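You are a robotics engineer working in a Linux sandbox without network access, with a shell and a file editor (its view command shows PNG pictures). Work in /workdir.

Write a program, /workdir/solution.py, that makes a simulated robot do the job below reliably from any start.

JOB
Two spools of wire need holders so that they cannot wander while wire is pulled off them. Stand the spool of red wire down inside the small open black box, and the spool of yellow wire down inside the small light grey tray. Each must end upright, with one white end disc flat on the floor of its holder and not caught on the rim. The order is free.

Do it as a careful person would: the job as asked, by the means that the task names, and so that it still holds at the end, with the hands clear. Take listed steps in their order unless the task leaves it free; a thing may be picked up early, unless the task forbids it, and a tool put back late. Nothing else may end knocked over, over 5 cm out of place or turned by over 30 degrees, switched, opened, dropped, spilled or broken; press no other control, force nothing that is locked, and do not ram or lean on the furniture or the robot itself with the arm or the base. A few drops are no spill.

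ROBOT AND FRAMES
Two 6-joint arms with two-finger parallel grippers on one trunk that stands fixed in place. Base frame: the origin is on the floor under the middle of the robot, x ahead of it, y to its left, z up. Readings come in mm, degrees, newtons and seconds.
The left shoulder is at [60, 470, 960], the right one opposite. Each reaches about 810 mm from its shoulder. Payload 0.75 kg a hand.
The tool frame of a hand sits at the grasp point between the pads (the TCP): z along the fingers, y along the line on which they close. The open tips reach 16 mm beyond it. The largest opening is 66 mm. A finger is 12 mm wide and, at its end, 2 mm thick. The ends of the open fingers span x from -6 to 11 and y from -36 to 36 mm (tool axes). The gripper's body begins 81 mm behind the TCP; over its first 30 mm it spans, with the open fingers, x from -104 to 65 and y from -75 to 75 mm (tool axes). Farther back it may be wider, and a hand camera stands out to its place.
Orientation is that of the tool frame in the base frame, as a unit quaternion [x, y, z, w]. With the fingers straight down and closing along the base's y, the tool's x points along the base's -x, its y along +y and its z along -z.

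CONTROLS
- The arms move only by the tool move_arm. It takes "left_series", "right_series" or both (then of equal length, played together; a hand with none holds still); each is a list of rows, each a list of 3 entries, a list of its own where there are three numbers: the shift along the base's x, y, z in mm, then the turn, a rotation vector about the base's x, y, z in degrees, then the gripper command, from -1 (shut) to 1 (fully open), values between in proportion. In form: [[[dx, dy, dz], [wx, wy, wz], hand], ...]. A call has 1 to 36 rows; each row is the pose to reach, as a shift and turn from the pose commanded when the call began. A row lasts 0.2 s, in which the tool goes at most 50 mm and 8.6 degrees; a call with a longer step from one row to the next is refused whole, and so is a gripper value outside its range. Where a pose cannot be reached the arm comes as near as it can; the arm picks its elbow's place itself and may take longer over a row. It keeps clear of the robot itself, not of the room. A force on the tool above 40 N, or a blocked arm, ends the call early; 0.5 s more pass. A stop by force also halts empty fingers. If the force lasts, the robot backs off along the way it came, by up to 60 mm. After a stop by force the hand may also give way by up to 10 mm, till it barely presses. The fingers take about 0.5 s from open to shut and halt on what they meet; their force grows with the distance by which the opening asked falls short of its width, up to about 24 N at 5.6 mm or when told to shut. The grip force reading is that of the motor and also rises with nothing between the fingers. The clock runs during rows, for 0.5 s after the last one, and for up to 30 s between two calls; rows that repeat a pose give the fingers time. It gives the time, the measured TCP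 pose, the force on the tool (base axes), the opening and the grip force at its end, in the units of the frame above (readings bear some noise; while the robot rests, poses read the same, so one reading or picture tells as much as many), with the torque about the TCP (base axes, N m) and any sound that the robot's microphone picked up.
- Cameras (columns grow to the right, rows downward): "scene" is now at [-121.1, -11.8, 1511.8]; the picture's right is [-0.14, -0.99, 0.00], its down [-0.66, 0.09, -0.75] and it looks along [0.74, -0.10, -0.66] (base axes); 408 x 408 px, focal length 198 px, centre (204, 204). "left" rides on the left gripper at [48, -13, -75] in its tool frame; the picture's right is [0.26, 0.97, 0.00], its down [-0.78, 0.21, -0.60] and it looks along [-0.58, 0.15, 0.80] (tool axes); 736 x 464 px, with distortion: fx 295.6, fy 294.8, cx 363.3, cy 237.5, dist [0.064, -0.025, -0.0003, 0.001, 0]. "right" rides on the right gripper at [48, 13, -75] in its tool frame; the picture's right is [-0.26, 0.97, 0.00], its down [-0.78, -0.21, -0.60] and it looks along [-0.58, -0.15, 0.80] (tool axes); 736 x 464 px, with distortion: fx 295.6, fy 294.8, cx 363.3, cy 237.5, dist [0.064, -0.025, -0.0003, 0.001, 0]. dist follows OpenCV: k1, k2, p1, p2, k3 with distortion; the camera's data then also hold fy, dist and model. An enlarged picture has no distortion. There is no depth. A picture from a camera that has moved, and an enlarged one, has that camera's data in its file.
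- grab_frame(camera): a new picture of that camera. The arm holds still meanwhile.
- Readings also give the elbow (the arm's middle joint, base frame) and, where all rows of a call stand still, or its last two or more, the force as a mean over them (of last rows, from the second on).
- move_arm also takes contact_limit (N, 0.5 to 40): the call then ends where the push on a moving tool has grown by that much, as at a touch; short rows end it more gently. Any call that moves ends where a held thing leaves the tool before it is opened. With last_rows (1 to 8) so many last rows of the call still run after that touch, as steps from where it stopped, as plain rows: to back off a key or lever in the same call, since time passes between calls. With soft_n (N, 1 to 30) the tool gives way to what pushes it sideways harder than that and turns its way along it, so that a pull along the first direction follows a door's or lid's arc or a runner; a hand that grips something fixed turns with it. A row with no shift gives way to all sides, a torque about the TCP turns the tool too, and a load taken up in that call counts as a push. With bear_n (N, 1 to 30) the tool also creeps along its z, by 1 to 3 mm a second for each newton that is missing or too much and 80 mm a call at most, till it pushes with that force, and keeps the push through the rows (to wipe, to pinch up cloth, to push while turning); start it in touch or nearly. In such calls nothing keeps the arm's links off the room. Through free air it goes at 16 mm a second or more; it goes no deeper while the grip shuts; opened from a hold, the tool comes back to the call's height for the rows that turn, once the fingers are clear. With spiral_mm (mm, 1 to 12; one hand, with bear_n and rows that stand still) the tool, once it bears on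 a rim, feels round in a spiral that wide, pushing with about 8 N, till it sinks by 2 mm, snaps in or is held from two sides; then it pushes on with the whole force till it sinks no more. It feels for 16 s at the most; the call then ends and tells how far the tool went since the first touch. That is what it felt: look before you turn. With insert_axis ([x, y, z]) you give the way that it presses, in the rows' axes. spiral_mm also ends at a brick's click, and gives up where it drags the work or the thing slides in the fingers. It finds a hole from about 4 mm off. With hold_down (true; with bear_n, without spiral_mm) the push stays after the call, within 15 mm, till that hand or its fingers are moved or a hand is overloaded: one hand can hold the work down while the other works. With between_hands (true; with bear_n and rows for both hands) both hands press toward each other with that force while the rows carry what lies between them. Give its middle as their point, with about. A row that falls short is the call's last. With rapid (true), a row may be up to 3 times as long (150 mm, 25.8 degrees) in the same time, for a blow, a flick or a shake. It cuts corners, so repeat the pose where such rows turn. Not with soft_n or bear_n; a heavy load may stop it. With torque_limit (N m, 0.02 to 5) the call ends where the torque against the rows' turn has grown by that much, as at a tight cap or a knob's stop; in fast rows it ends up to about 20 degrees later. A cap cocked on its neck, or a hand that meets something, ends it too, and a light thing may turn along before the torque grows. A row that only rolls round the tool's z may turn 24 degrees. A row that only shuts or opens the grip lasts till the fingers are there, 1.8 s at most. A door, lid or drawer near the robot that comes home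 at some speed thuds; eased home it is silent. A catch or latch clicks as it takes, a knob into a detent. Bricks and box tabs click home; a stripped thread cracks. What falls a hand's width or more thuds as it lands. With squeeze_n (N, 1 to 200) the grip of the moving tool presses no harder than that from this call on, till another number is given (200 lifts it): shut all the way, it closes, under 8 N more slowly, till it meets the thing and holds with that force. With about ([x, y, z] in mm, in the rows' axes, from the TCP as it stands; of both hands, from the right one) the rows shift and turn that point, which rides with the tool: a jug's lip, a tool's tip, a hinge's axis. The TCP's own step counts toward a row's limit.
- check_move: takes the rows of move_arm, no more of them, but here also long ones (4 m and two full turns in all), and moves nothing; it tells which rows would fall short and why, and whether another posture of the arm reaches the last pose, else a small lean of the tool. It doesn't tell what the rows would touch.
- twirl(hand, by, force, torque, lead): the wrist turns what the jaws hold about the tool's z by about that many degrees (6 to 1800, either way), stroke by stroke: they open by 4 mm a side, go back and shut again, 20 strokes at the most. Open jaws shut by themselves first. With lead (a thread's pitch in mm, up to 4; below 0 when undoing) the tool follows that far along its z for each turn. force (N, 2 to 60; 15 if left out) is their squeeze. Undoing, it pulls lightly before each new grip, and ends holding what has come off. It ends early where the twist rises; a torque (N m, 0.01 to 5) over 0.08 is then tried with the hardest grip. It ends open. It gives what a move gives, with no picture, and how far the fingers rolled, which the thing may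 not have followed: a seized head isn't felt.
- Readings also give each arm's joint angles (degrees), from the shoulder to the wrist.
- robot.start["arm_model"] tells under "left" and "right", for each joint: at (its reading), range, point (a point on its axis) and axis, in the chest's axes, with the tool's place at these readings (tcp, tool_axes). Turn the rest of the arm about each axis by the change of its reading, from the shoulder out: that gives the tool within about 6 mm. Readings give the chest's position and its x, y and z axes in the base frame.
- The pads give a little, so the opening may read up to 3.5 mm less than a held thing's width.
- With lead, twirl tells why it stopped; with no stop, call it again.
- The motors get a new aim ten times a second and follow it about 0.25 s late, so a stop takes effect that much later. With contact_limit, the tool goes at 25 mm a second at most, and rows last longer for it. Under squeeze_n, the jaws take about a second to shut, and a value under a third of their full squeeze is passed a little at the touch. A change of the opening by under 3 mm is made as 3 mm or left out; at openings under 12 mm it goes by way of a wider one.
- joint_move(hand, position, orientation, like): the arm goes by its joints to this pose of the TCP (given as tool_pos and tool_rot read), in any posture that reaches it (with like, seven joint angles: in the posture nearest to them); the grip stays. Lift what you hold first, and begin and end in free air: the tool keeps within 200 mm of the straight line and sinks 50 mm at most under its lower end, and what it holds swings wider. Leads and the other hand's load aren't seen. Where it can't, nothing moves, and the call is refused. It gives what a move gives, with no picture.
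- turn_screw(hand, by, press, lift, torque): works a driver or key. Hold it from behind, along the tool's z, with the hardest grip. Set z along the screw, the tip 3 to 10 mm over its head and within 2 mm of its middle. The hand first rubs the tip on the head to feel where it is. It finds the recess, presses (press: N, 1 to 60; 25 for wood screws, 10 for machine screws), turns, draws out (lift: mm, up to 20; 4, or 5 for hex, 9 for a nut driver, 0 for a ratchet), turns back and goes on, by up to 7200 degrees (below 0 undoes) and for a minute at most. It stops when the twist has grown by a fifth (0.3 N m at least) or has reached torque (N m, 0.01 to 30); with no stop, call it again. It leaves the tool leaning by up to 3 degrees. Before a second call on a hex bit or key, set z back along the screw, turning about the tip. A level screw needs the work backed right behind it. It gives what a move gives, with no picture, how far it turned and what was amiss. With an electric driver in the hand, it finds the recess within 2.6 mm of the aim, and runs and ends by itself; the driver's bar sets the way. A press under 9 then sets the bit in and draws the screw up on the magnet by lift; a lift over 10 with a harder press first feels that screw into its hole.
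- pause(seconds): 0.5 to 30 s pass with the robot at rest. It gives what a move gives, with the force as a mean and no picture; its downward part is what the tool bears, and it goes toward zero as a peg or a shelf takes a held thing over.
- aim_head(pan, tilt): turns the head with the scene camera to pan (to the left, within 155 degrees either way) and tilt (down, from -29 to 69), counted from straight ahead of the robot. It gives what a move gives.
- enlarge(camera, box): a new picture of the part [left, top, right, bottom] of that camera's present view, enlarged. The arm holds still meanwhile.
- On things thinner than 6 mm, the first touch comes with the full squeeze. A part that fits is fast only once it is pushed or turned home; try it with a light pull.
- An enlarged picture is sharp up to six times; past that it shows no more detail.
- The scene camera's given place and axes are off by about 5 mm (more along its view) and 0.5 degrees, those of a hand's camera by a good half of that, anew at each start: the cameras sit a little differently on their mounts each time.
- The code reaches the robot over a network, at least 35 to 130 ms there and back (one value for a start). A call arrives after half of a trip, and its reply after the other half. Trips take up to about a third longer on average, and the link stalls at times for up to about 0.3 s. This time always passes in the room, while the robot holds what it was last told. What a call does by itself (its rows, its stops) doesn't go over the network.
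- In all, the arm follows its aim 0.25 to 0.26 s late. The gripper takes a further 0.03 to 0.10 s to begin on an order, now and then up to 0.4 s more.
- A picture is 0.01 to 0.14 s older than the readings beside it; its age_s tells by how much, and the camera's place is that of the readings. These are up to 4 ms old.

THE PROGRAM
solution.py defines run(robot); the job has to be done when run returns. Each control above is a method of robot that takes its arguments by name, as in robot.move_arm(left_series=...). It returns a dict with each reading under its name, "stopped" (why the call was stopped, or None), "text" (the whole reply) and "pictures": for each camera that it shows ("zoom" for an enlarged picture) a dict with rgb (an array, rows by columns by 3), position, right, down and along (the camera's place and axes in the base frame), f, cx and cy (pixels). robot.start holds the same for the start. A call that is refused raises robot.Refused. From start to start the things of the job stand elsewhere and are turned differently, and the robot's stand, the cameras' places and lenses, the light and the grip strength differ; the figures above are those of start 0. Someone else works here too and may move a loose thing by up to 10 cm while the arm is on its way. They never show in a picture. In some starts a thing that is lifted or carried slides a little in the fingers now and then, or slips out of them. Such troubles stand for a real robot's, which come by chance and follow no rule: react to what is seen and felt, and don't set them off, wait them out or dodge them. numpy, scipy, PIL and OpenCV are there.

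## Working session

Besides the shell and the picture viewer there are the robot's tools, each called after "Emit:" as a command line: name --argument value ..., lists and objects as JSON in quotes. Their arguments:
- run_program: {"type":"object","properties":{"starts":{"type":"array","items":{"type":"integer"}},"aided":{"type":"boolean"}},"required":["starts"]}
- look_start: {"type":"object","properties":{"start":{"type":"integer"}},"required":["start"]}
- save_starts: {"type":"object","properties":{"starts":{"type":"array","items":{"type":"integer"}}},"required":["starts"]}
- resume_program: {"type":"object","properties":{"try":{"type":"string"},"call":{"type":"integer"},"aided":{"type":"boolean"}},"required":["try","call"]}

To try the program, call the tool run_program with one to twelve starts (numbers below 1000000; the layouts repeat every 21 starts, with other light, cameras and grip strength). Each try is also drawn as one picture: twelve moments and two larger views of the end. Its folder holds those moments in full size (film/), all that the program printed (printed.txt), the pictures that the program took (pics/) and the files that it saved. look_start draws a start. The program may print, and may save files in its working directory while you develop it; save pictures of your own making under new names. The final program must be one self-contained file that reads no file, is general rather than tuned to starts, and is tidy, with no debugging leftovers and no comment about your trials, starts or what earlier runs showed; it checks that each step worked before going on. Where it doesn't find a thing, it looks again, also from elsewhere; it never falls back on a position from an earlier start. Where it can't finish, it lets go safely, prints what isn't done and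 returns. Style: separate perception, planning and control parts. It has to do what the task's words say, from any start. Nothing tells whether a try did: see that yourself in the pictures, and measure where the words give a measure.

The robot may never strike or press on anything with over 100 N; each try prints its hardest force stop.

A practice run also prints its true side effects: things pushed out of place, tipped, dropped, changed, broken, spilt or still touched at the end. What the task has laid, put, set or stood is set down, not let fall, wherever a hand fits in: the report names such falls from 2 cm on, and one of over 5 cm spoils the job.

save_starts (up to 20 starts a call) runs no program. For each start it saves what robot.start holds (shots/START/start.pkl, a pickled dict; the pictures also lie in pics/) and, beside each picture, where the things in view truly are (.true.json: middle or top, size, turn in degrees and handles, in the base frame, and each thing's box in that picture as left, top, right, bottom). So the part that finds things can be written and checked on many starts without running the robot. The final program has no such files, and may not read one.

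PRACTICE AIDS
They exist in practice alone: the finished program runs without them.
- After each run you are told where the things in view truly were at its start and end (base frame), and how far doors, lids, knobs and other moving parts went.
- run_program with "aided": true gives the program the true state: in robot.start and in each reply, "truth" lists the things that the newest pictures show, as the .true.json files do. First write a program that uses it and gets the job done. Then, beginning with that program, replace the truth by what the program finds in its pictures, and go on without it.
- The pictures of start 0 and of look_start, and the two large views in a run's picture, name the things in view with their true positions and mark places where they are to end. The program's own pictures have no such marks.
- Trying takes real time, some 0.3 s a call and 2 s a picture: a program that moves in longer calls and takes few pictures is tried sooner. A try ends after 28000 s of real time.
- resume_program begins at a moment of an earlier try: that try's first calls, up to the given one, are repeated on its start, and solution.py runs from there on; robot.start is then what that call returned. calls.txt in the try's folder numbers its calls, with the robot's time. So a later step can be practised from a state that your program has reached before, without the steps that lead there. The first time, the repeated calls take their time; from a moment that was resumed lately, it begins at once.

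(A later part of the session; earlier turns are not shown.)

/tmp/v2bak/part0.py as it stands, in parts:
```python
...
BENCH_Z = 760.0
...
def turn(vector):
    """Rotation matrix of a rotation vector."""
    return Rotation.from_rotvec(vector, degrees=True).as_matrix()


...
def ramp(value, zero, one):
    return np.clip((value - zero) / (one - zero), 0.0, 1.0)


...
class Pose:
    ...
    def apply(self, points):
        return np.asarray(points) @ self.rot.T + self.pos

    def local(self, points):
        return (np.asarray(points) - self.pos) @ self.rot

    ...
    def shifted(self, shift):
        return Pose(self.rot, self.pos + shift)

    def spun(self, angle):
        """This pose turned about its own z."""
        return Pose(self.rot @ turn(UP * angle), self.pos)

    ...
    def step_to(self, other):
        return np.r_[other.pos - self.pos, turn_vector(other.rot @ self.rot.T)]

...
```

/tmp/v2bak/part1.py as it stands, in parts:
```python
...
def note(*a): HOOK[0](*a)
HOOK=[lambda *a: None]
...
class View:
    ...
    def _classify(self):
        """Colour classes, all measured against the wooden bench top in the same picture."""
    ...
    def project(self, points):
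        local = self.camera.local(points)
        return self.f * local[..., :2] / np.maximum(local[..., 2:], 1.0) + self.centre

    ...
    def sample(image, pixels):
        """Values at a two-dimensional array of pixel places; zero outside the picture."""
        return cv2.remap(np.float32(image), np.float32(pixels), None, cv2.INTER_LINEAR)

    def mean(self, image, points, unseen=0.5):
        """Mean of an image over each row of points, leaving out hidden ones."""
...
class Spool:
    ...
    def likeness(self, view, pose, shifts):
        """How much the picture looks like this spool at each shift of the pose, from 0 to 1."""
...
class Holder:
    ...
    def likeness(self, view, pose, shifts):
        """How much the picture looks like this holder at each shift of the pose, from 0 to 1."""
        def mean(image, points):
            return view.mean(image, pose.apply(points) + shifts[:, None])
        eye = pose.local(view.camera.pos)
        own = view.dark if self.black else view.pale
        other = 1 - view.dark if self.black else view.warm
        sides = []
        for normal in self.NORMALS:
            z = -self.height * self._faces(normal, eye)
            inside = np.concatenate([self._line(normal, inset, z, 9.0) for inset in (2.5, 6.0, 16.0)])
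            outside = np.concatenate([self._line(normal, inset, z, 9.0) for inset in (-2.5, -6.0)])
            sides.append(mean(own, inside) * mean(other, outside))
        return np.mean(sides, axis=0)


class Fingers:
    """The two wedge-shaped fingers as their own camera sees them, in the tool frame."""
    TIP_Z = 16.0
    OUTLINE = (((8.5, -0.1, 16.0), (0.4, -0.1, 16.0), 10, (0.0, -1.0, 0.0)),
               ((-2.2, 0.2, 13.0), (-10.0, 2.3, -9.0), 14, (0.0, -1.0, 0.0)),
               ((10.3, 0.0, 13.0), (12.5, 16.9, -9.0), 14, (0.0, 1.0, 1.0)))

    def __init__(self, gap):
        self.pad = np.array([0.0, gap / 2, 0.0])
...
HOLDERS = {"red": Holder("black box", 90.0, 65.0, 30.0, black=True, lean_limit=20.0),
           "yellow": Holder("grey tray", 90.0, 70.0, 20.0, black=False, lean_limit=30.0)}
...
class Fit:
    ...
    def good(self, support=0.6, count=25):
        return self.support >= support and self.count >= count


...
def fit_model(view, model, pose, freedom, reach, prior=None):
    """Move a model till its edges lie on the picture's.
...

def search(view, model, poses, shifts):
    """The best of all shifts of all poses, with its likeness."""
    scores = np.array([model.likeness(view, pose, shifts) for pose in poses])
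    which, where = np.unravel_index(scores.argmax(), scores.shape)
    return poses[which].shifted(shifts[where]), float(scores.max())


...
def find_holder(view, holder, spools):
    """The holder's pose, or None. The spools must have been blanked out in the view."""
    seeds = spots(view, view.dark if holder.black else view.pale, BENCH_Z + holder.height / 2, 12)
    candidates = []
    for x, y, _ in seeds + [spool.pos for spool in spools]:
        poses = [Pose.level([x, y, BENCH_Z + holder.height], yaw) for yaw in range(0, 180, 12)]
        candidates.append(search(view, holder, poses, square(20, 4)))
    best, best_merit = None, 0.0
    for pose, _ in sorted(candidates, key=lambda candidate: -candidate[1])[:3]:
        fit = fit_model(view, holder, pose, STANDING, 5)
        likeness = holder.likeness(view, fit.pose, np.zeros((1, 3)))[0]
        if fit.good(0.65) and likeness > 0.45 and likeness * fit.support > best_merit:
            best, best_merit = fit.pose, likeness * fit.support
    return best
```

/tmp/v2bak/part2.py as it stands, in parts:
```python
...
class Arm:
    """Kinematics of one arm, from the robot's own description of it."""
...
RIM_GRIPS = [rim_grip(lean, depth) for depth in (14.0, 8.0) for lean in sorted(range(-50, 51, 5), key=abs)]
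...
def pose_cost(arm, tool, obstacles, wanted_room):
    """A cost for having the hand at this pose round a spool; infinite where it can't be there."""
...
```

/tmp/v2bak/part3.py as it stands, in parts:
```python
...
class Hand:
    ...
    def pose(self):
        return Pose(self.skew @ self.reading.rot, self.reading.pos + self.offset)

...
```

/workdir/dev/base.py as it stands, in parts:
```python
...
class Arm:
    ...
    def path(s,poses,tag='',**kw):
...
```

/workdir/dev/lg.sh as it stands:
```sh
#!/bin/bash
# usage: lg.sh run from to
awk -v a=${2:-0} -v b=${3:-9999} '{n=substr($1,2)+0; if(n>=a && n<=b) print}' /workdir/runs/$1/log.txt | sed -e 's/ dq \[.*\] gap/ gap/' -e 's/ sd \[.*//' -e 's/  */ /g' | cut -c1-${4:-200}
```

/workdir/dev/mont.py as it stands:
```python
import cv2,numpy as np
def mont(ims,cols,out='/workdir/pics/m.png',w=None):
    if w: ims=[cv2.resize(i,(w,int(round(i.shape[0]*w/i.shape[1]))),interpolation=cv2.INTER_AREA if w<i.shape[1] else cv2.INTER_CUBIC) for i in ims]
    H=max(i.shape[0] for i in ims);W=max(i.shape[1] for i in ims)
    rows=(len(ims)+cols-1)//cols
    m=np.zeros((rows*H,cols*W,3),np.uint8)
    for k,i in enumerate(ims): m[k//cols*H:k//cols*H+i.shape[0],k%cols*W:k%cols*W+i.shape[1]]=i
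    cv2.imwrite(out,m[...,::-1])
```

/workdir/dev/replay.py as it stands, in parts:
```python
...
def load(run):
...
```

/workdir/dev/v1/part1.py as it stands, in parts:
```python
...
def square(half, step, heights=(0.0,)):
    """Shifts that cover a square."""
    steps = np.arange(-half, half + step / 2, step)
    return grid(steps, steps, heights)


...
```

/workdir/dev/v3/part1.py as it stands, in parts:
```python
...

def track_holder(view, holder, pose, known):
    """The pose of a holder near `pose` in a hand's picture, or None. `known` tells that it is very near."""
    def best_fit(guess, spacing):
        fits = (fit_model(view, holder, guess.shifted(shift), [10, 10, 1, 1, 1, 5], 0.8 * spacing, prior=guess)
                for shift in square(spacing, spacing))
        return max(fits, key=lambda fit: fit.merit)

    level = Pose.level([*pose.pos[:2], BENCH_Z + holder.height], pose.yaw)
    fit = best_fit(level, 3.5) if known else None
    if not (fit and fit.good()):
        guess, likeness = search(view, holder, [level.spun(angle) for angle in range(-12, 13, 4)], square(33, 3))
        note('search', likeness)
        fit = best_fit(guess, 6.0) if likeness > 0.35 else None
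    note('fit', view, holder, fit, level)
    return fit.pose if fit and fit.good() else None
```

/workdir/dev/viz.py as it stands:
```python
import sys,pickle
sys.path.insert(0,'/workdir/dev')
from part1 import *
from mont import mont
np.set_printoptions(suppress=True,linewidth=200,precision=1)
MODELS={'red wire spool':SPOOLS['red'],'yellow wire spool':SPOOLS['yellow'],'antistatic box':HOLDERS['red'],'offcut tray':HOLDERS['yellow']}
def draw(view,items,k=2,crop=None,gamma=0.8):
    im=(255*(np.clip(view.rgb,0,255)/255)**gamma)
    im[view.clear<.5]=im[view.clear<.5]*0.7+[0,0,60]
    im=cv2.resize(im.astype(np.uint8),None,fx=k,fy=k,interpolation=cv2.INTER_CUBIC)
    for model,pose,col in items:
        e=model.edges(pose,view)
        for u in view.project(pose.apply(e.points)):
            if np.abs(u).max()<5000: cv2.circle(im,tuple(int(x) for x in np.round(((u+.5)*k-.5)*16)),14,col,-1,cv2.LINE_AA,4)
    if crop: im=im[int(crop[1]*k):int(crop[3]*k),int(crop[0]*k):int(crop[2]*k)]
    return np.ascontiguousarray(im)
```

View /workdir/pics/m.png

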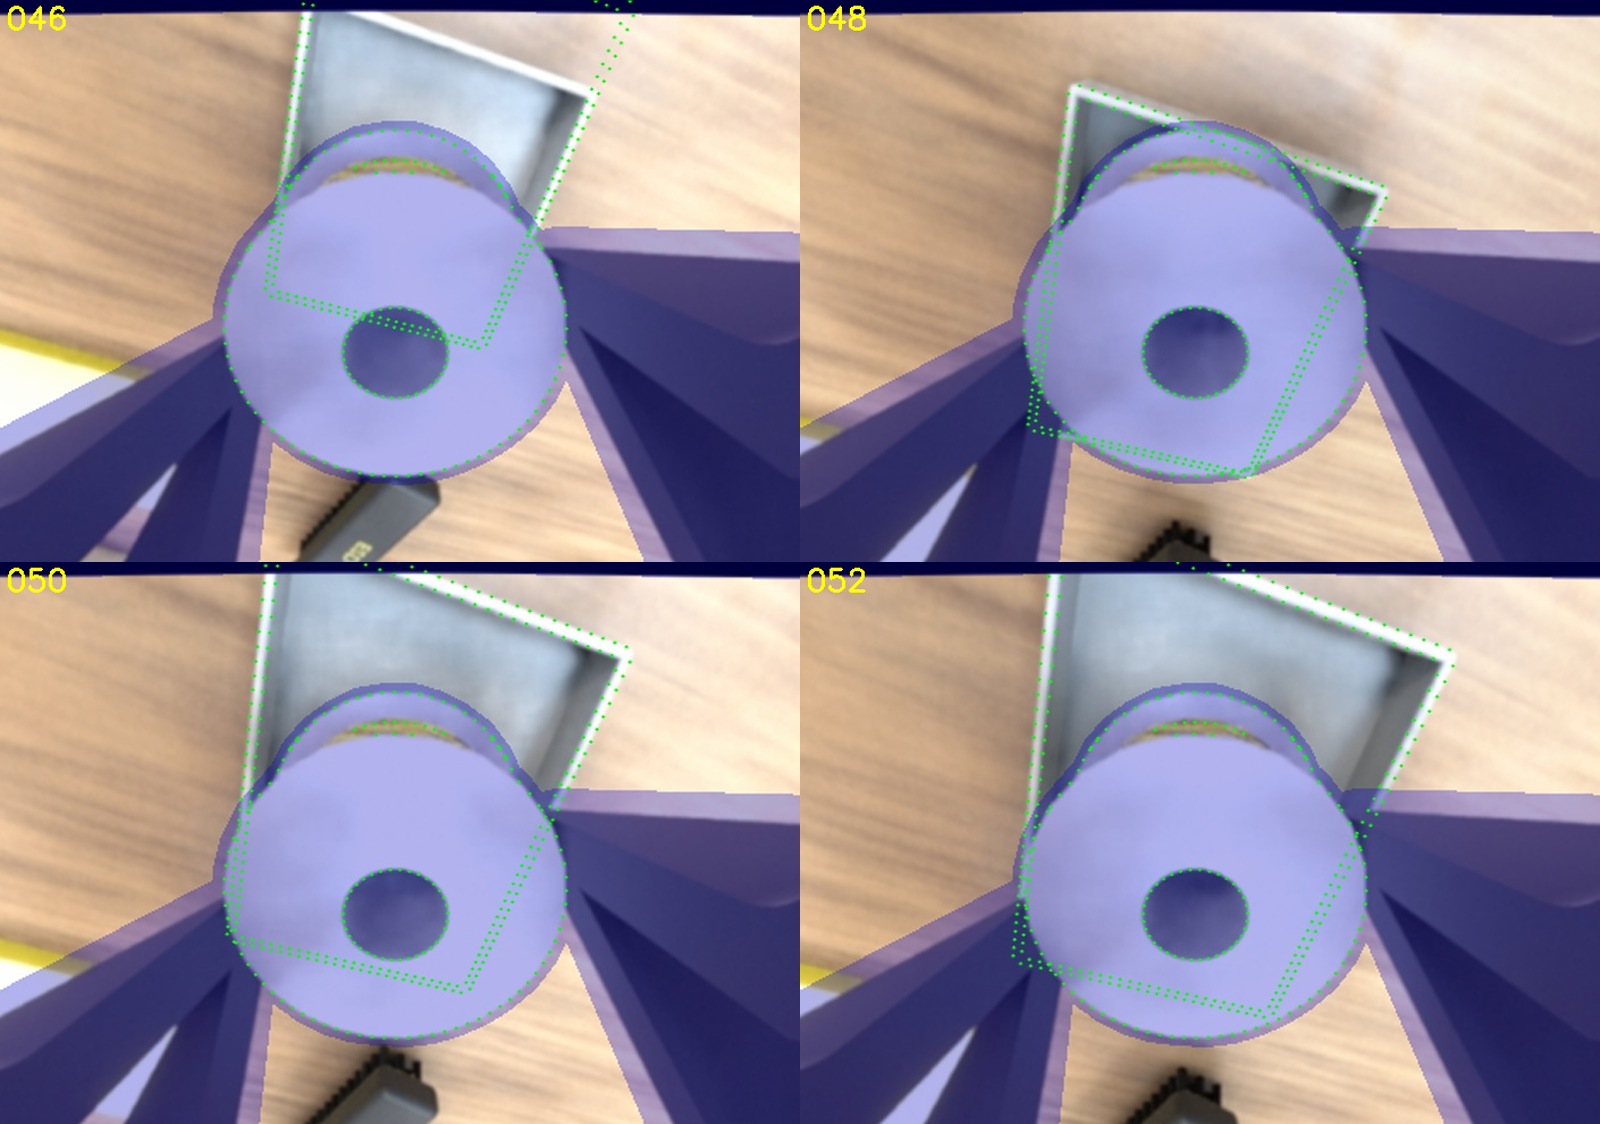

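```bash
cd /workdir/dev; python3 - <<'EOF'
s=open('part1.py').read()
s=s.replace('''            sides.append(mean(own, inside) * mean(other, outside))
        return np.mean(sides, axis=0)
''','''            sides.append(mean(own, inside) * mean(other, outside))
        return np.mean(sides, axis=0)

    def edge_count(self, view, pose, shifts):
        """How many points of the edges show at each shift of the pose, less a share of those that should."""
        edges = self.edges(pose, view)
        inner, outer = (view.project(pose.apply(edges.points + step * edges.across) + shifts[:, None])
                        for step in (-1.0, 1.0))
        change = (view.sample(view.rgb, outer) - view.sample(view.rgb, inner)) / view.level
        found = ramp(np.einsum("snc,nc->sn", change, edges.rise), 0.015, 0.08)
        return (view.sample(view.clear, inner) * view.sample(view.clear, outer) * (found - 0.3)) @ edges.weight
''')
s=s.replace('''def search(view, model, poses, shifts):
    """The best of all shifts of all poses, with its likeness."""
    scores = np.array([model.likeness(view, pose, shifts) for pose in poses])''','''def search(view, score, poses, shifts):
    """The best of all shifts of all poses, with its score."""
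    scores = np.array([score(view, pose, shifts) for pose in poses])''')
s=s.replace('search(view, model, ','search(view, model.likeness, ').replace('candidates.append(search(view, holder, ','candidates.append(search(view, holder.likeness, ')
s=s.replace('''        refit = fit_model(view, model, search(view, model.likeness, swung, shifts)[0], [5, 5, 5, 6, 6, 6], 4)''','''        refit = fit_model(view, model, search(view, model.likeness, swung, shifts)[0], [5, 5, 5, 6, 6, 6], 4)''')
i=s.index('def track_holder')
s=s[:i]+'''def track_holder(view, holder, pose, known):
    """The pose of a holder near `pose` in a hand's picture, or None. `known` tells that it is very near."""
    def best_fit(guess):
        fits = (fit_model(view, holder, guess.shifted(shift), [10, 10, 1, 1, 1, 5], 2.8, prior=guess)
                for shift in square(3.5, 3.5))
        return max(fits, key=lambda fit: fit.merit)

    level = Pose.level([*pose.pos[:2], BENCH_Z + holder.height], pose.yaw)
    fit = best_fit(level) if known else None
    if not (fit and fit.good(0.7)):
        turned = [level.spun(angle) for angle in range(-12, 13, 3)]
        fit = best_fit(search(view, holder.edge_count, turned, square(34, 2))[0])
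    note('fit', view, holder, fit, level)
    return fit.pose if fit.good() else None
'''
open('part1.py','w').write(s)
EOF
grep -n "search(" part1.py; OMP_NUM_THREADS=1 python3 t10.py
```

```text
389:def search(view, score, poses, shifts):
426:        pose, likeness = search(view, model.likeness, [Pose.level(spot - Spool.HALF * UP)], square(30, 3))
445:    pose, _ = search(view, model.likeness, attitudes(place), square(24, 4))
446:    pose, _ = search(view, model.likeness, attitudes(pose.pos), square(4, 2))
465:        candidates.append(search(view, holder.likeness, poses, square(20, 4)))
523:        guess, likeness = search(view, model.likeness, [pose], square(33, 3, (-24.0, -12.0, 0.0, 12.0)) @ tool.rot.T)
537:        refit = fit_model(view, model, search(view, model.likeness, swung, shifts)[0], [5, 5, 5, 6, 6, 6], 4)
554:        fit = best_fit(search(view, holder.edge_count, turned, square(34, 2))[0])
('010_start21', 49, 'grey tray', 0, np.float64(2.620893384944031), np.float64(1.0), 40)
('010_start21', 49, 'grey tray', 8, np.float64(2.6246044814782064), np.float64(1.0), 40)
('010_start21', 49, 'grey tray', 16, np.float64(2.6292303153135106), np.float64(1.0), 40)
('010_start21', 49, 'grey tray', 28, np.float64(2.618236371727004), np.float64(1.0), 40)
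('014_start50', 40, 'grey tray', 0, np.float64(1.539256933504539), np.float64(1.0), 65)
('014_start50', 40, 'grey tray', 8, np.float64(1.5389409666225218), np.float64(1.0), 65)
('014_start50', 40, 'grey tray', 16, np.float64(1.540455659894393), np.float64(1.0), 65)
('014_start50', 40, 'grey tray', 28, np.float64(1.5383981888982865), np.float64(1.0), 65)
('014_start50', 89, 'grey tray', 0, np.float64(1.536173253532401), np.float64(0.96), 48)
('014_start50', 89, 'grey tray', 8, np.float64(1.5512657804352228), np.float64(0.98), 49)
('014_start50', 89, 'grey tray', 16, np.float64(1.5475652227983574), np.float64(0.98), 49)
('014_start50', 89, 'grey tray', 28, np.float64(1.536836079750404), np.float64(0.96), 48)
('015_start48', 139, 'black box', 0, np.float64(3.1654371746979844), np.float64(0.8714285714285714), 61)
('015_start48', 139, 'black box', 8, np.float64(3.2040899491947936), np.float64(0.8285714285714286), 58)
('015_start48', 139, 'black box', 16, np.float64(3.216893500395273), np.float64(0.8142857142857143), 57)
('015_start48', 139, 'black box', 28, np.float64(3.1667323219233787), np.float64(0.8714285714285714), 61)
('015_start52', 20, 'black box', 28, np.float64(1.9970523396773445), np.float64(0.9538461538461539), 62)
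('015_start68', 46, 'grey tray', 0, np.float64(16.52733537312224), np.float64(1.0), 46)
('015_start68', 46, 'grey tray', 8, np.float64(16.527417719106662), np.float64(1.0), 46)
('015_start68', 46, 'grey tray', 16, np.float64(16.527427883962034), np.float64(1.0), 46)
('015_start68', 46, 'grey tray', 28, np.float64(23.736032221265138), np.float64(0.8125), 26)
('015_start71', 20, 'black box', 0, np.float64(2.100060623144228), np.float64(0.8292682926829268), 34)
('015_start71', 20, 'black box', 16, np.float64(2.099840117551334), np.float64(0.8292682926829268), 34)
('015_start71', 20, 'black box', 28, np.float64(2.1013416897770787), np.float64(0.8292682926829268), 34)
0 41 none 0 wrong 6 t 0.58
8 41 none 0 wrong 5 t 0.58
16 41 none 0 wrong 6 t 0.57
28 41 none 0 wrong 7 t 0.57
```

```bash
cd /workdir/dev; cat > t11.py <<'EOF'
from viz import *
import glob
log=[]
HOOK[0]=lambda *a: log.append(a)
ims=[]
for a in sys.argv[1:]:
    run,k=a.split(':')
    for _,n,v,name,pose,known,r in pickle.load(open(f'hold/{run}.pkl','rb')):
        if n!=int(k): continue
        h=[h for h in HOLDERS.values() if h.name==name][0];v._classify()
        fits=[fit_model(v,h,r.shifted(s),[10,10,1,1,1,5],2.8,prior=r) for s in square(3.5,1.75)]
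        fits.sort(key=lambda f:-f.merit);sol=[]
        for f in fits:
            if all(np.linalg.norm(f.pose.pos-g.pose.pos)>1 for g in sol): sol.append(f)
        for f in sol[:2]:
            print(a,'merit %.1f sup %.2f n %d'%(f.merit,f.support,f.count),r.step_to(f.pose))
            ims.append(draw(v,[(h,f.pose,(0,255,0))],k=3,crop=(200,0,560,230),gamma=0.6))
mont(ims,2,w=800)
EOF
python3 t11.py 015_start48:139 015_start52:20 015_start71:20; ./lg.sh 015_start48 139 147 150 | grep -v move;  ./lg.sh 015_start71 20 28 150 | grep -v move; ./lg.sh 015_start52 20 28 150 | grep -v move
```

```text
015_start48:139 merit 47.1 sup 0.83 n 58 [ 3.1 -0.9 -0.  -0.8 -0.3 -0.1]
015_start48:139 merit 36.1 sup 0.87 n 62 [ 0.   0.  -0.1 -0.1  0.1 -0. ]
015_start52:20 merit 65.5 sup 0.95 n 62 [-1.7  1.   0.1 -0.1 -0.5  0. ]
015_start52:20 merit 55.0 sup 1.00 n 64 [-0.  -0.  -0.1  0.2 -0.   0. ]
015_start71:20 merit 32.3 sup 0.85 n 35 [ 0.2  2.1  0.1 -0.5  0.2  0. ]
015_start71:20 merit 29.2 sup 1.00 n 33 [ 0.  -0.  -0.1  0.   0.2 -0. ]
[139 225.8] held Spool sup 0.96 n 108 d [-0. 0. -0. 0. 0.1 -0. ] merit 66
[139 225.8] search 0.82
[139 225.8] fit Holder sup 0.87 n 62 d [-0.3 -0.3 -0.2 -0.1 0.1 3.5] merit 36
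[139 225.8] place [-1.8 -1.4 25.6] 0.49 1.23 [ 2.8 -0. 20.6] 54.8
[141 228.1] held Spool sup 0.98 n 110 d [ 0. 0. 0. -0. -0.1 -0. ] merit 68
[141 228.1] fit Holder sup 1.00 n 55 d [ 5. -1. -1.1 1. 2.4 0.2] merit 38
[141 228.1] place [-1. 5.2 5.8] 0.03 -2.64 [ 2.8 0. 20.5] 54.8
[143 230.0] held Spool sup 0.97 n 109 d [ 0. -0. -0. -0. -0. -0.] merit 67
[143 230.0] fit Holder sup 0.97 n 65 d [-1.9 0.1 -0.1 -0.9 -0.3 -0.2] merit 51
[143 230.0] place [-0.8 -2.4 3.6] 0.19 0.16 [ 2.7 0. 20.6] 54.8
[145 231.9] held Spool sup 0.99 n 111 d [-0. 0. 0. 0. -0. -0.] merit 69
[145 231.9] fit Holder sup 0.95 n 62 d [ 0.1 0.2 -0.1 -0.8 -0.3 0. ] merit 50
[145 231.9] place [0.4 0.3 3.9] 0.67 2.32 [ 2.8 0. 20.5] 54.8
[147 234.0] held Spool sup 0.97 n 109 d [ 0.1 -0.1 -0.1 -0.1 -0.1 -0. ] merit 65
[147 234.0] fit Holder sup 0.95 n 59 d [ 0.1 -0.2 0. -0.9 -0.5 0. ] merit 40
[147 234.0] place [ 0.6 1. -8.4] 0.54 1.63 [ 2.7 0. 20.6] 54.8
[20 30.0] held Spool sup 0.98 n 111 d [-0.1 0.1 0.1 0. 0.1 0. ] merit 74
[20 30.0] search 0.67
[20 30.0] fit Holder sup 1.00 n 33 d [ 6.7 -8.3 -0.4 0. 0.4 -3.5] merit 29
[20 30.0] place [-8.7 9.2 15.8] 0.4 -6.58 [ 1.9 0. 19.4] 54.7
[22 32.4] held Spool sup 0.99 n 112 d [ 0.1 -0. -0. -0. -0.1 -0. ] merit 73
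[22 32.4] fit Holder sup 1.00 n 61 d [ 0.8 2.4 0.1 -0. 0.2 -0.1] merit 65
[22 32.4] place [-0.1 -3.5 6.1] 1.12 -0.9 [ 1.9 0.1 19.5] 54.7
[24 34.3] held Spool sup 1.00 n 113 d [-0. 0. 0. 0. -0. -0.] merit 73
[24 34.3] fit Holder sup 0.98 n 59 d [-0.2 0.3 0.1 -1.2 -0.2 0.2] merit 61
[24 34.3] place [0.6 0.1 4.9] 0.39 2.52 [ 1.9 0.1 19.5] 54.7
[26 36.5] held Spool sup 1.00 n 113 d [ 0.1 -0.1 -0.1 -0.1 -0. -0. ] merit 72
[26 36.5] fit Holder sup 1.00 n 58 d [ 0.1 -0.1 -0.1 -0.7 -0.2 -0.1] merit 59
[26 36.5] place [ 2. -2.1 -5. ] 0.76 0.55 [ 1.8 0.1 19.6] 54.7
[28 40.6] touch 3.0 1.12
[20 30.4] held Spool sup 0.94 n 103 d [-0. -0. -0. -0.1 0.1 0. ] merit 62
[20 30.4] search 0.74
[20 30.4] fit Holder sup 1.00 n 64 d [-5.1 -3.1 -0.1 0.6 0.7 -1.8] merit 54
[20 30.4] place [ 3.9 -3.7 17.9] 0.23 -1.14 [ 1.7 0. 21.3] 54.3
[22 32.5] held Spool sup 1.00 n 110 d [-0. 0. -0. -0. 0. 0.] merit 68
[22 32.5] fit Holder sup 0.97 n 59 d [-1.8 0.3 0.3 0.4 0.3 -0. ] merit 61
[22 32.5] place [ 0.7 -1.9 7.5] 0.43 0.74 [ 1.7 0. 21.4] 54.3
[24 34.3] held Spool sup 0.99 n 109 d [-0. 0. 0. 0. -0. -0.] merit 68
[24 34.3] fit Holder sup 0.98 n 57 d [ 0.9 -0.6 -0.3 1. 1.7 -0.1] merit 45
[24 34.3] place [0.8 2.4 2.1] 0.92 0.24 [ 1.7 0.1 21.3] 54.3
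[26 36.2] held Spool sup 1.00 n 110 d [ 0. -0. -0. -0. -0. -0.] merit 69
[26 36.2] fit Holder sup 1.00 n 60 d [ 0.9 -0.7 0.6 -0.2 -0.9 -0.1] merit 45
[26 36.2] place [ 0.4 -0.4 3.3] 0.15 2.24 [ 1.6 0.1 21.3] 54.3
[28 38.2] held Spool sup 1.00 n 110 d [ 0. -0. -0. -0. 0. -0.] merit 68
[28 38.2] fit Holder sup 0.97 n 58 d [-1.1 0.1 -0.1 0.9 1.7 0. ] merit 43
[28 38.2] place [-0.6 -0.9 -5.3] 0.1 1.65 [ 1.6 0.1 21.4] 54.3
```

View /workdir/pics/m.png

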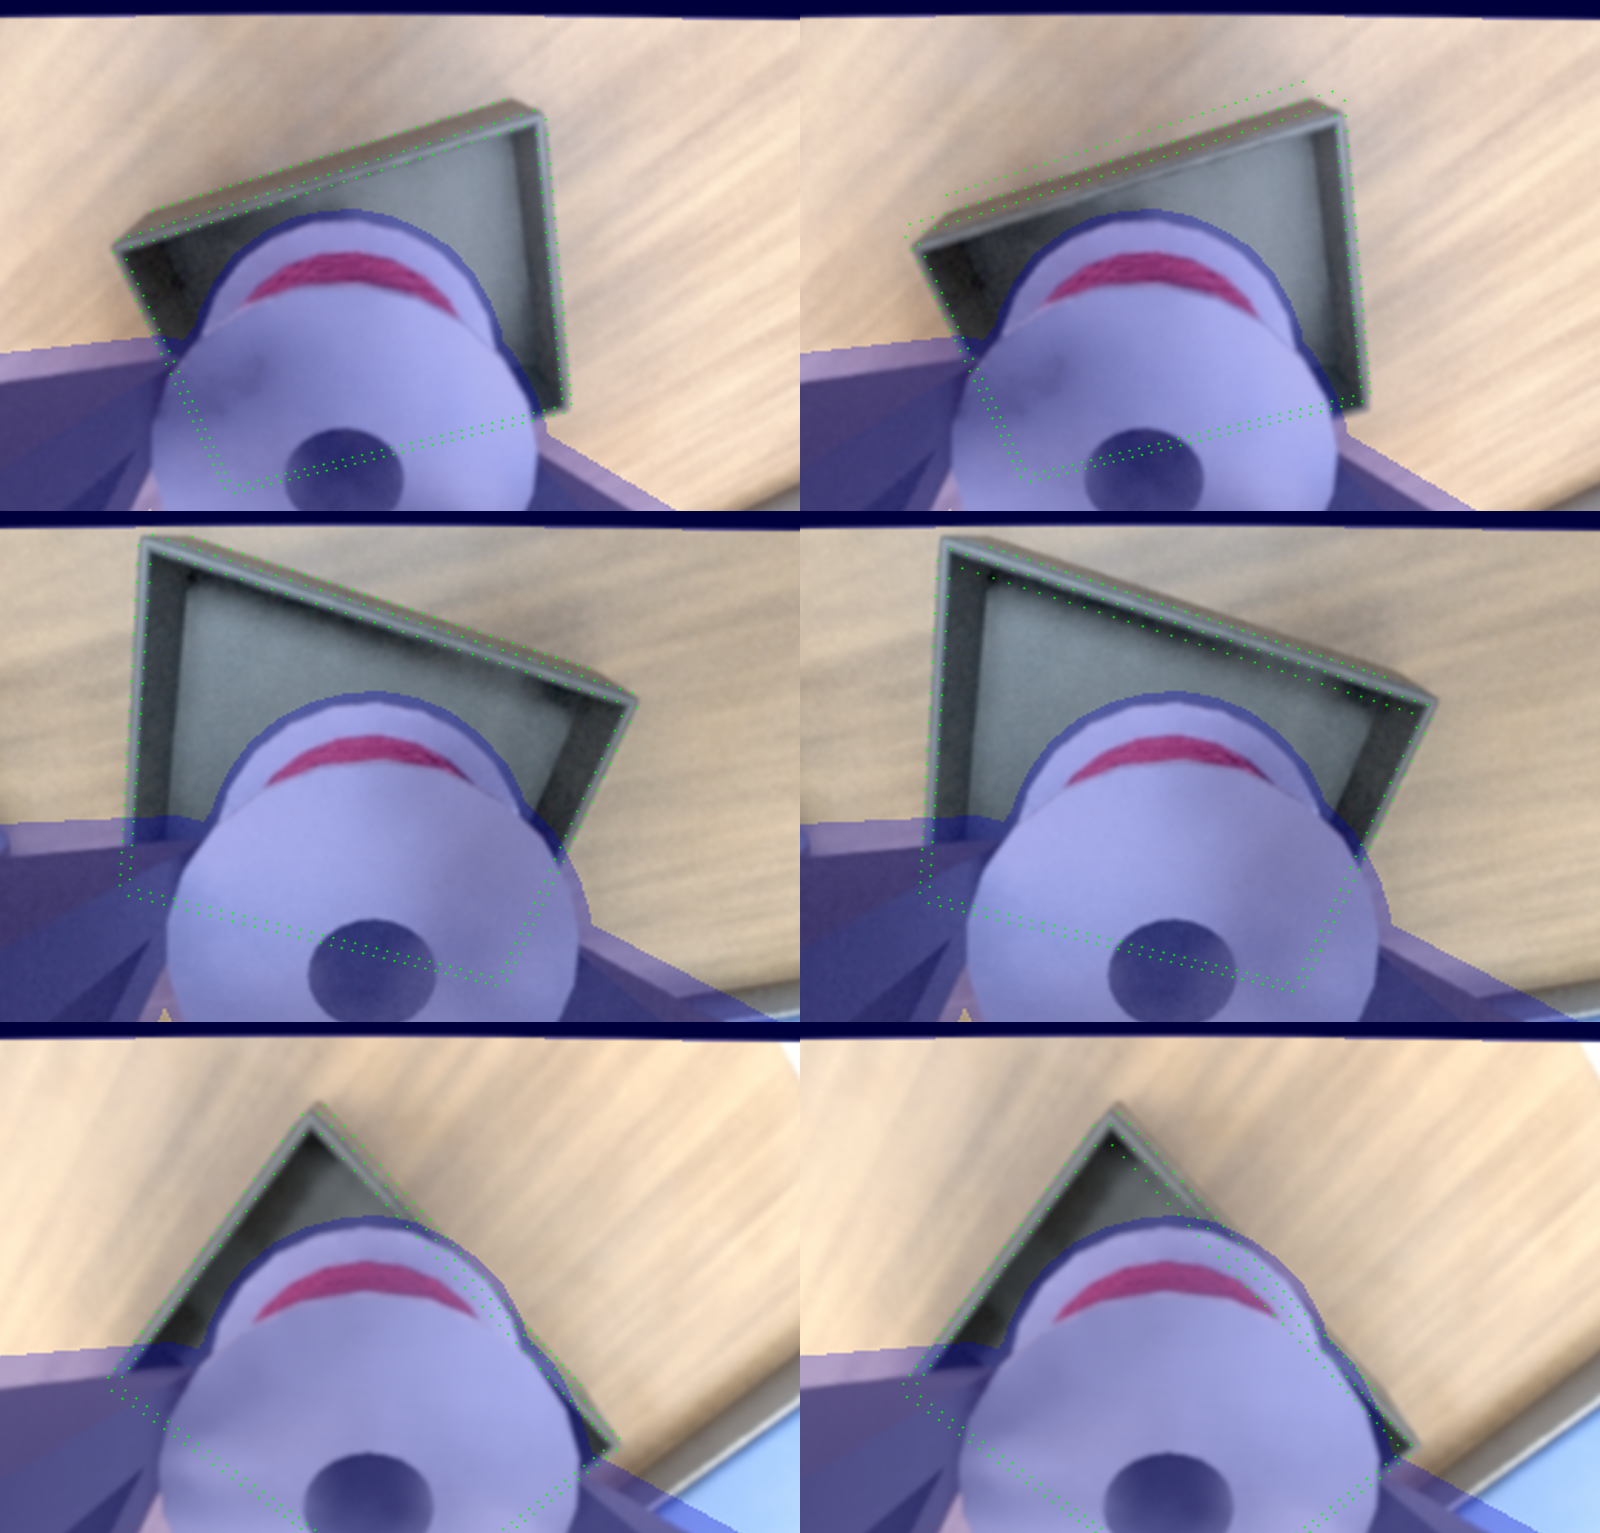

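```bash
cd /workdir/dev; cat > t12.py <<'EOF'
"""multi-start variants against an exhaustive reference"""
from viz import *
import glob,time,os
from multiprocessing import Pool
F=[10,10,1,1,1,5]
def best(v,h,g,shifts,reach,prior=None): return max((fit_model(v,h,g.shifted(s),F,reach,prior=prior or g) for s in shifts),key=lambda f:f.merit)
def lev(h,p): return Pose.level([*p.pos[:2],BENCH_Z+h.height],p.yaw)
def A(v,h,g): return best(v,h,g,square(3.5,3.5),2.8)
def B(v,h,g):
    f=A(v,h,g);l=lev(h,f.pose)
    return max(f,best(v,h,l,square(2,2)@l.rot.T,1.2,g),key=lambda f:f.merit)
def C(v,h,g):
    p=search(v,h.edge_count,[g.spun(a) for a in (-2,0,2)],square(7,1))[0]
    return best(v,h,p,square(2,2)@p.rot.T,1.5,g)
def D(v,h,g): return best(v,h,g,square(4,2)@g.rot.T,1.5)
def E(v,h,g):
    f=fit_model(v,h,g,F,3.5);l=lev(h,f.pose)
    return best(v,h,l,square(4,2)@l.rot.T,1.2,g)
def one(f):
    out=[];rng=np.random.default_rng(sum(map(ord,f)))
    for run,n,v,name,pose,known,r in pickle.load(open(f,'rb')):
        if r is None or (run,n)==('015_start68',46): continue
        h=[h for h in HOLDERS.values() if h.name==name][0];v._classify()
        g=lev(h,pose if known else r.shifted(np.r_[rng.uniform(-2,2,2),0]))
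        res={}
        for k in (A,B,C,D,E):
            t=time.time();res[k.__name__]=(k(v,h,g),time.time()-t)
        ref=max([x[0] for x in res.values()]+[best(v,h,lev(h,r),square(4.5,1.5),2.0,g)],key=lambda f:f.merit)
        out.append((run,n,name,ref,{k:(np.abs(ref.pose.local(x.pose.pos)[:2]).max(),ref.merit-x.merit,t) for k,(x,t) in res.items()}))
    return out
if __name__=='__main__':
    R=sum(Pool(2).map(one,sorted(glob.glob('hold/*.pkl')),1),[])
    pickle.dump(R,open('/tmp/t12.pkl','wb'))
    for r in R:
        if max(x[0] for x in r[4].values())>1: print(r[:3],'m %.0f sup %.2f'%(r[3].merit,r[3].support),{k:(round(float(x[0]),1),round(float(x[1]))) for k,x in r[4].items() if x[0]>1})
    for k in 'ABCDE': print(k,len(R),sum(r[4][k][0]>1 for r in R),'t %.2f'%np.mean([r[4][k][2] for r in R]))
EOF
time OMP_NUM_THREADS=1 python3 t12.py
```

```text
('010_start31', 20, 'black box') m 51 sup 0.98 {'A': (2.1, 8)}
('010_start31', 22, 'black box') m 51 sup 0.95 {'A': (2.1, 9)}
('010_start31', 26, 'black box') m 51 sup 0.97 {'A': (2.1, 10)}
('010_start31', 33, 'black box') m 78 sup 0.94 {'A': (1.2, 16)}
('013_start27', 81, 'black box') m 58 sup 0.91 {'A': (1.9, 10), 'E': (2.1, 9)}
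('013_start27', 83, 'black box') m 59 sup 0.95 {'A': (1.8, 12)}
('014_start43', 82, 'black box') m 50 sup 0.95 {'D': (2.0, 2), 'E': (2.0, 2)}
('014_start44', 67, 'black box') m 50 sup 0.96 {'A': (1.2, 3), 'C': (1.2, 3), 'D': (1.2, 3), 'E': (1.2, 3)}
('015_start42', 53, 'black box') m 37 sup 0.95 {'A': (3.1, 12), 'B': (3.1, 12)}
('015_start42', 57, 'black box') m 28 sup 0.95 {'A': (3.2, 5), 'B': (3.2, 5)}
('015_start48', 139, 'black box') m 53 sup 0.96 {'A': (3.1, 17)}
('015_start48', 141, 'black box') m 44 sup 0.97 {'A': (1.8, 5)}
('015_start52', 20, 'black box') m 65 sup 0.95 {'A': (2.0, 11), 'C': (2.0, 11)}
('015_start52', 26, 'black box') m 61 sup 1.00 {'A': (2.0, 16)}
('015_start52', 33, 'black box') m 93 sup 0.97 {'A': (2.0, 33)}
('015_start68', 48, 'grey tray') m 23 sup 1.00 {'A': (19.5, 24), 'B': (19.5, 24), 'C': (24.6, 21), 'D': (19.5, 24), 'E': (19.5, 24)}
('015_start71', 20, 'black box') m 33 sup 0.85 {'A': (2.1, 4)}
A 159 16 t 0.15
B 159 3 t 0.28
C 159 3 t 0.16
D 159 3 t 0.38
E 159 4 t 0.39
real	2m55.651s
user	5m33.063s
sys	0m1.452s
```

```bash
cd /workdir/dev; python3 - <<'EOF'
s=open('part1.py').read()
i=s.index('def track_holder')
s=s[:i]+'''def track_holder(view, holder, pose, known):
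    """The pose of a holder near `pose` in a hand's picture, or None. `known` tells that it is very near."""
    level = Pose.level([*pose.pos[:2], BENCH_Z + holder.height], pose.yaw)

    def best_fit(distance, angle):
        """Fits from several places, since the two edges of a rim are easily taken for each other."""
        turned = [level.spun(step) for step in range(-angle, angle + 1, 3)]
        guess, _ = search(view, holder.edge_count, turned, square(distance, 2))
        fits = (fit_model(view, holder, guess.shifted(shift), [10, 10, 1, 1, 1, 5], 1.5, prior=guess)
                for shift in square(4, 2) @ guess.rot.T)
        return max(fits, key=lambda fit: fit.merit)

    fit = best_fit(8, 3) if known else None
    if not (fit and fit.good(0.7)):
        fit = best_fit(34, 12)
    note('fit', view, holder, fit, level)
    return fit.pose if fit.good() else None
'''
open('part1.py','w').write(s)
EOF
cat > t13.py <<'EOF'
"""track_holder against the reference of t12"""
from viz import *
import glob,time,os
from multiprocessing import Pool
log=[]
HOOK[0]=lambda *a: log.append(a)
REF={(r[0],r[1]):r[3] for r in pickle.load(open('/tmp/t12.pkl','rb'))}
def one(f):
    out=[]
    for run,n,v,name,pose,known,r in pickle.load(open(f,'rb')):
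        h=[h for h in HOLDERS.values() if h.name==name][0];v._classify()
        t=time.time();log.clear();p=track_holder(v,h,pose,known);fit=log[-1][3];ref=REF.get((run,n))
        out.append((run,n,name,known,p is not None,round(fit.support,2),fit.count,round(fit.merit),ref and round(np.abs(ref.pose.local(fit.pose.pos)[:2]).max(),1),ref and round(ref.merit),time.time()-t))
    return out
if __name__=='__main__':
    R=sum(Pool(2).map(one,sorted(glob.glob('hold/*.pkl')),1),[])
    for r in R:
        if not r[4] or r[8] is None or r[8]>0.9 or r[5]<0.85 or r[6]<35: print(*r[:10])
    print(len(R),np.mean([r[-1] for r in R]))
EOF
time OMP_NUM_THREADS=1 python3 t13.py
```

```text
014_start43 30 black box False False 0.32 9 -4 None None
014_start43 57 black box False True 0.98 48 48 None None
015_start48 30 grey tray False True 1.0 60 57 None None
015_start52 20 black box False True 1.0 64 54 2.0 65
015_start68 46 grey tray False True 1.0 46 47 None None
015_start68 48 grey tray True True 1.0 31 25 0.0 23
163 0.4661815722295843
real	0m41.559s
user	1m15.868s
sys	0m2.303s
```

```bash
cd /workdir/dev; cat > t14.py <<'EOF'
import sys,pickle,time
sys.path.insert(0,'/workdir/dev')
from part2 import *
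start=pickle.load(open('../runs/015_start48/start.pkl','rb'))
arm=Arm(start,'left');obs=np.zeros((1,3))
print(arm.ranges)
def pick(spool):
    best=np.inf
    for g in RIM_GRIPS:
        if abs(g.lean)<35 or g.cost>0: continue
        best=min(best,min(pose_cost(arm,spool.spun(a)@g.tool,obs,10) for a in (0,180)))
    return best
for bearing in (-60,-30):
  print('bearing',bearing,'top direction from outward:',list(range(0,360,30)))
  for d in (300,360,400,440,480,520,560,620,680):
    p=arm.shoulder+d*turn(UP*bearing)[:,0];p[2]=788
    print(d,[ '%3.0f'%pick(Pose(turn(UP*(bearing+a))@turn([0,90,0]),p)) for a in range(0,360,30)])
EOF
python3 t14.py
```

```text
[[-175.  175.]
 [-104.   70.]
 [   2.  178.]
 [-175.  175.]
 [-105.  126.]
 [-175.  175.]]
bearing -60 top direction from outward: [0, 30, 60, 90, 120, 150, 180, 210, 240, 270, 300, 330]
300 ['inf', 'inf', ' 25', ' 25', ' 27', 'inf', 'inf', 'inf', ' 27', ' 25', ' 25', 'inf']
360 ['inf', 'inf', ' 24', ' 25', ' 26', ' 29', 'inf', ' 29', ' 26', ' 25', ' 24', 'inf']
400 ['inf', ' 24', ' 24', ' 24', ' 25', ' 29', 'inf', ' 29', ' 25', ' 24', ' 24', ' 24']
440 ['inf', 'inf', ' 24', ' 24', ' 25', ' 29', 'inf', ' 29', ' 25', ' 24', ' 24', 'inf']
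480 ['inf', 'inf', 'inf', ' 24', ' 24', ' 28', 'inf', ' 28', ' 24', ' 24', 'inf', 'inf']
520 ['inf', 'inf', 'inf', ' 23', ' 24', ' 27', 'inf', ' 27', ' 24', ' 23', 'inf', 'inf']
560 ['inf', 'inf', 'inf', 'inf', ' 23', ' 25', 'inf', ' 25', ' 23', 'inf', 'inf', 'inf']
620 ['inf', 'inf', 'inf', 'inf', 'inf', ' 21', 'inf', ' 21', 'inf', 'inf', 'inf', 'inf']
680 ['inf', 'inf', 'inf', 'inf', 'inf', ' 20', ' 18', ' 20', 'inf', 'inf', 'inf', 'inf']
bearing -30 top direction from outward: [0, 30, 60, 90, 120, 150, 180, 210, 240, 270, 300, 330]
300 ['inf', 'inf', ' 25', ' 25', ' 27', 'inf', 'inf', 'inf', ' 27', ' 25', ' 25', 'inf']
360 ['inf', 'inf', ' 24', ' 25', ' 26', ' 29', 'inf', ' 29', ' 26', ' 25', ' 24', 'inf']
400 ['inf', ' 24', ' 24', ' 24', ' 25', ' 29', 'inf', ' 29', ' 25', ' 24', ' 24', ' 24']
440 ['inf', 'inf', ' 24', ' 24', ' 25', ' 29', 'inf', ' 29', ' 25', ' 24', ' 24', 'inf']
480 ['inf', 'inf', 'inf', ' 24', ' 24', ' 28', 'inf', ' 28', ' 24', ' 24', 'inf', 'inf']
520 ['inf', 'inf', 'inf', ' 23', ' 24', ' 27', 'inf', ' 27', ' 24', ' 23', 'inf', 'inf']
560 ['inf', 'inf', 'inf', 'inf', ' 23', ' 25', 'inf', ' 25', ' 23', 'inf', 'inf', 'inf']
620 ['inf', 'inf', 'inf', 'inf', 'inf', ' 21', 'inf', ' 21', 'inf', 'inf', 'inf', 'inf']
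680 ['inf', 'inf', 'inf', 'inf', 'inf', ' 20', ' 18', ' 20', 'inf', 'inf', 'inf', 'inf']
```

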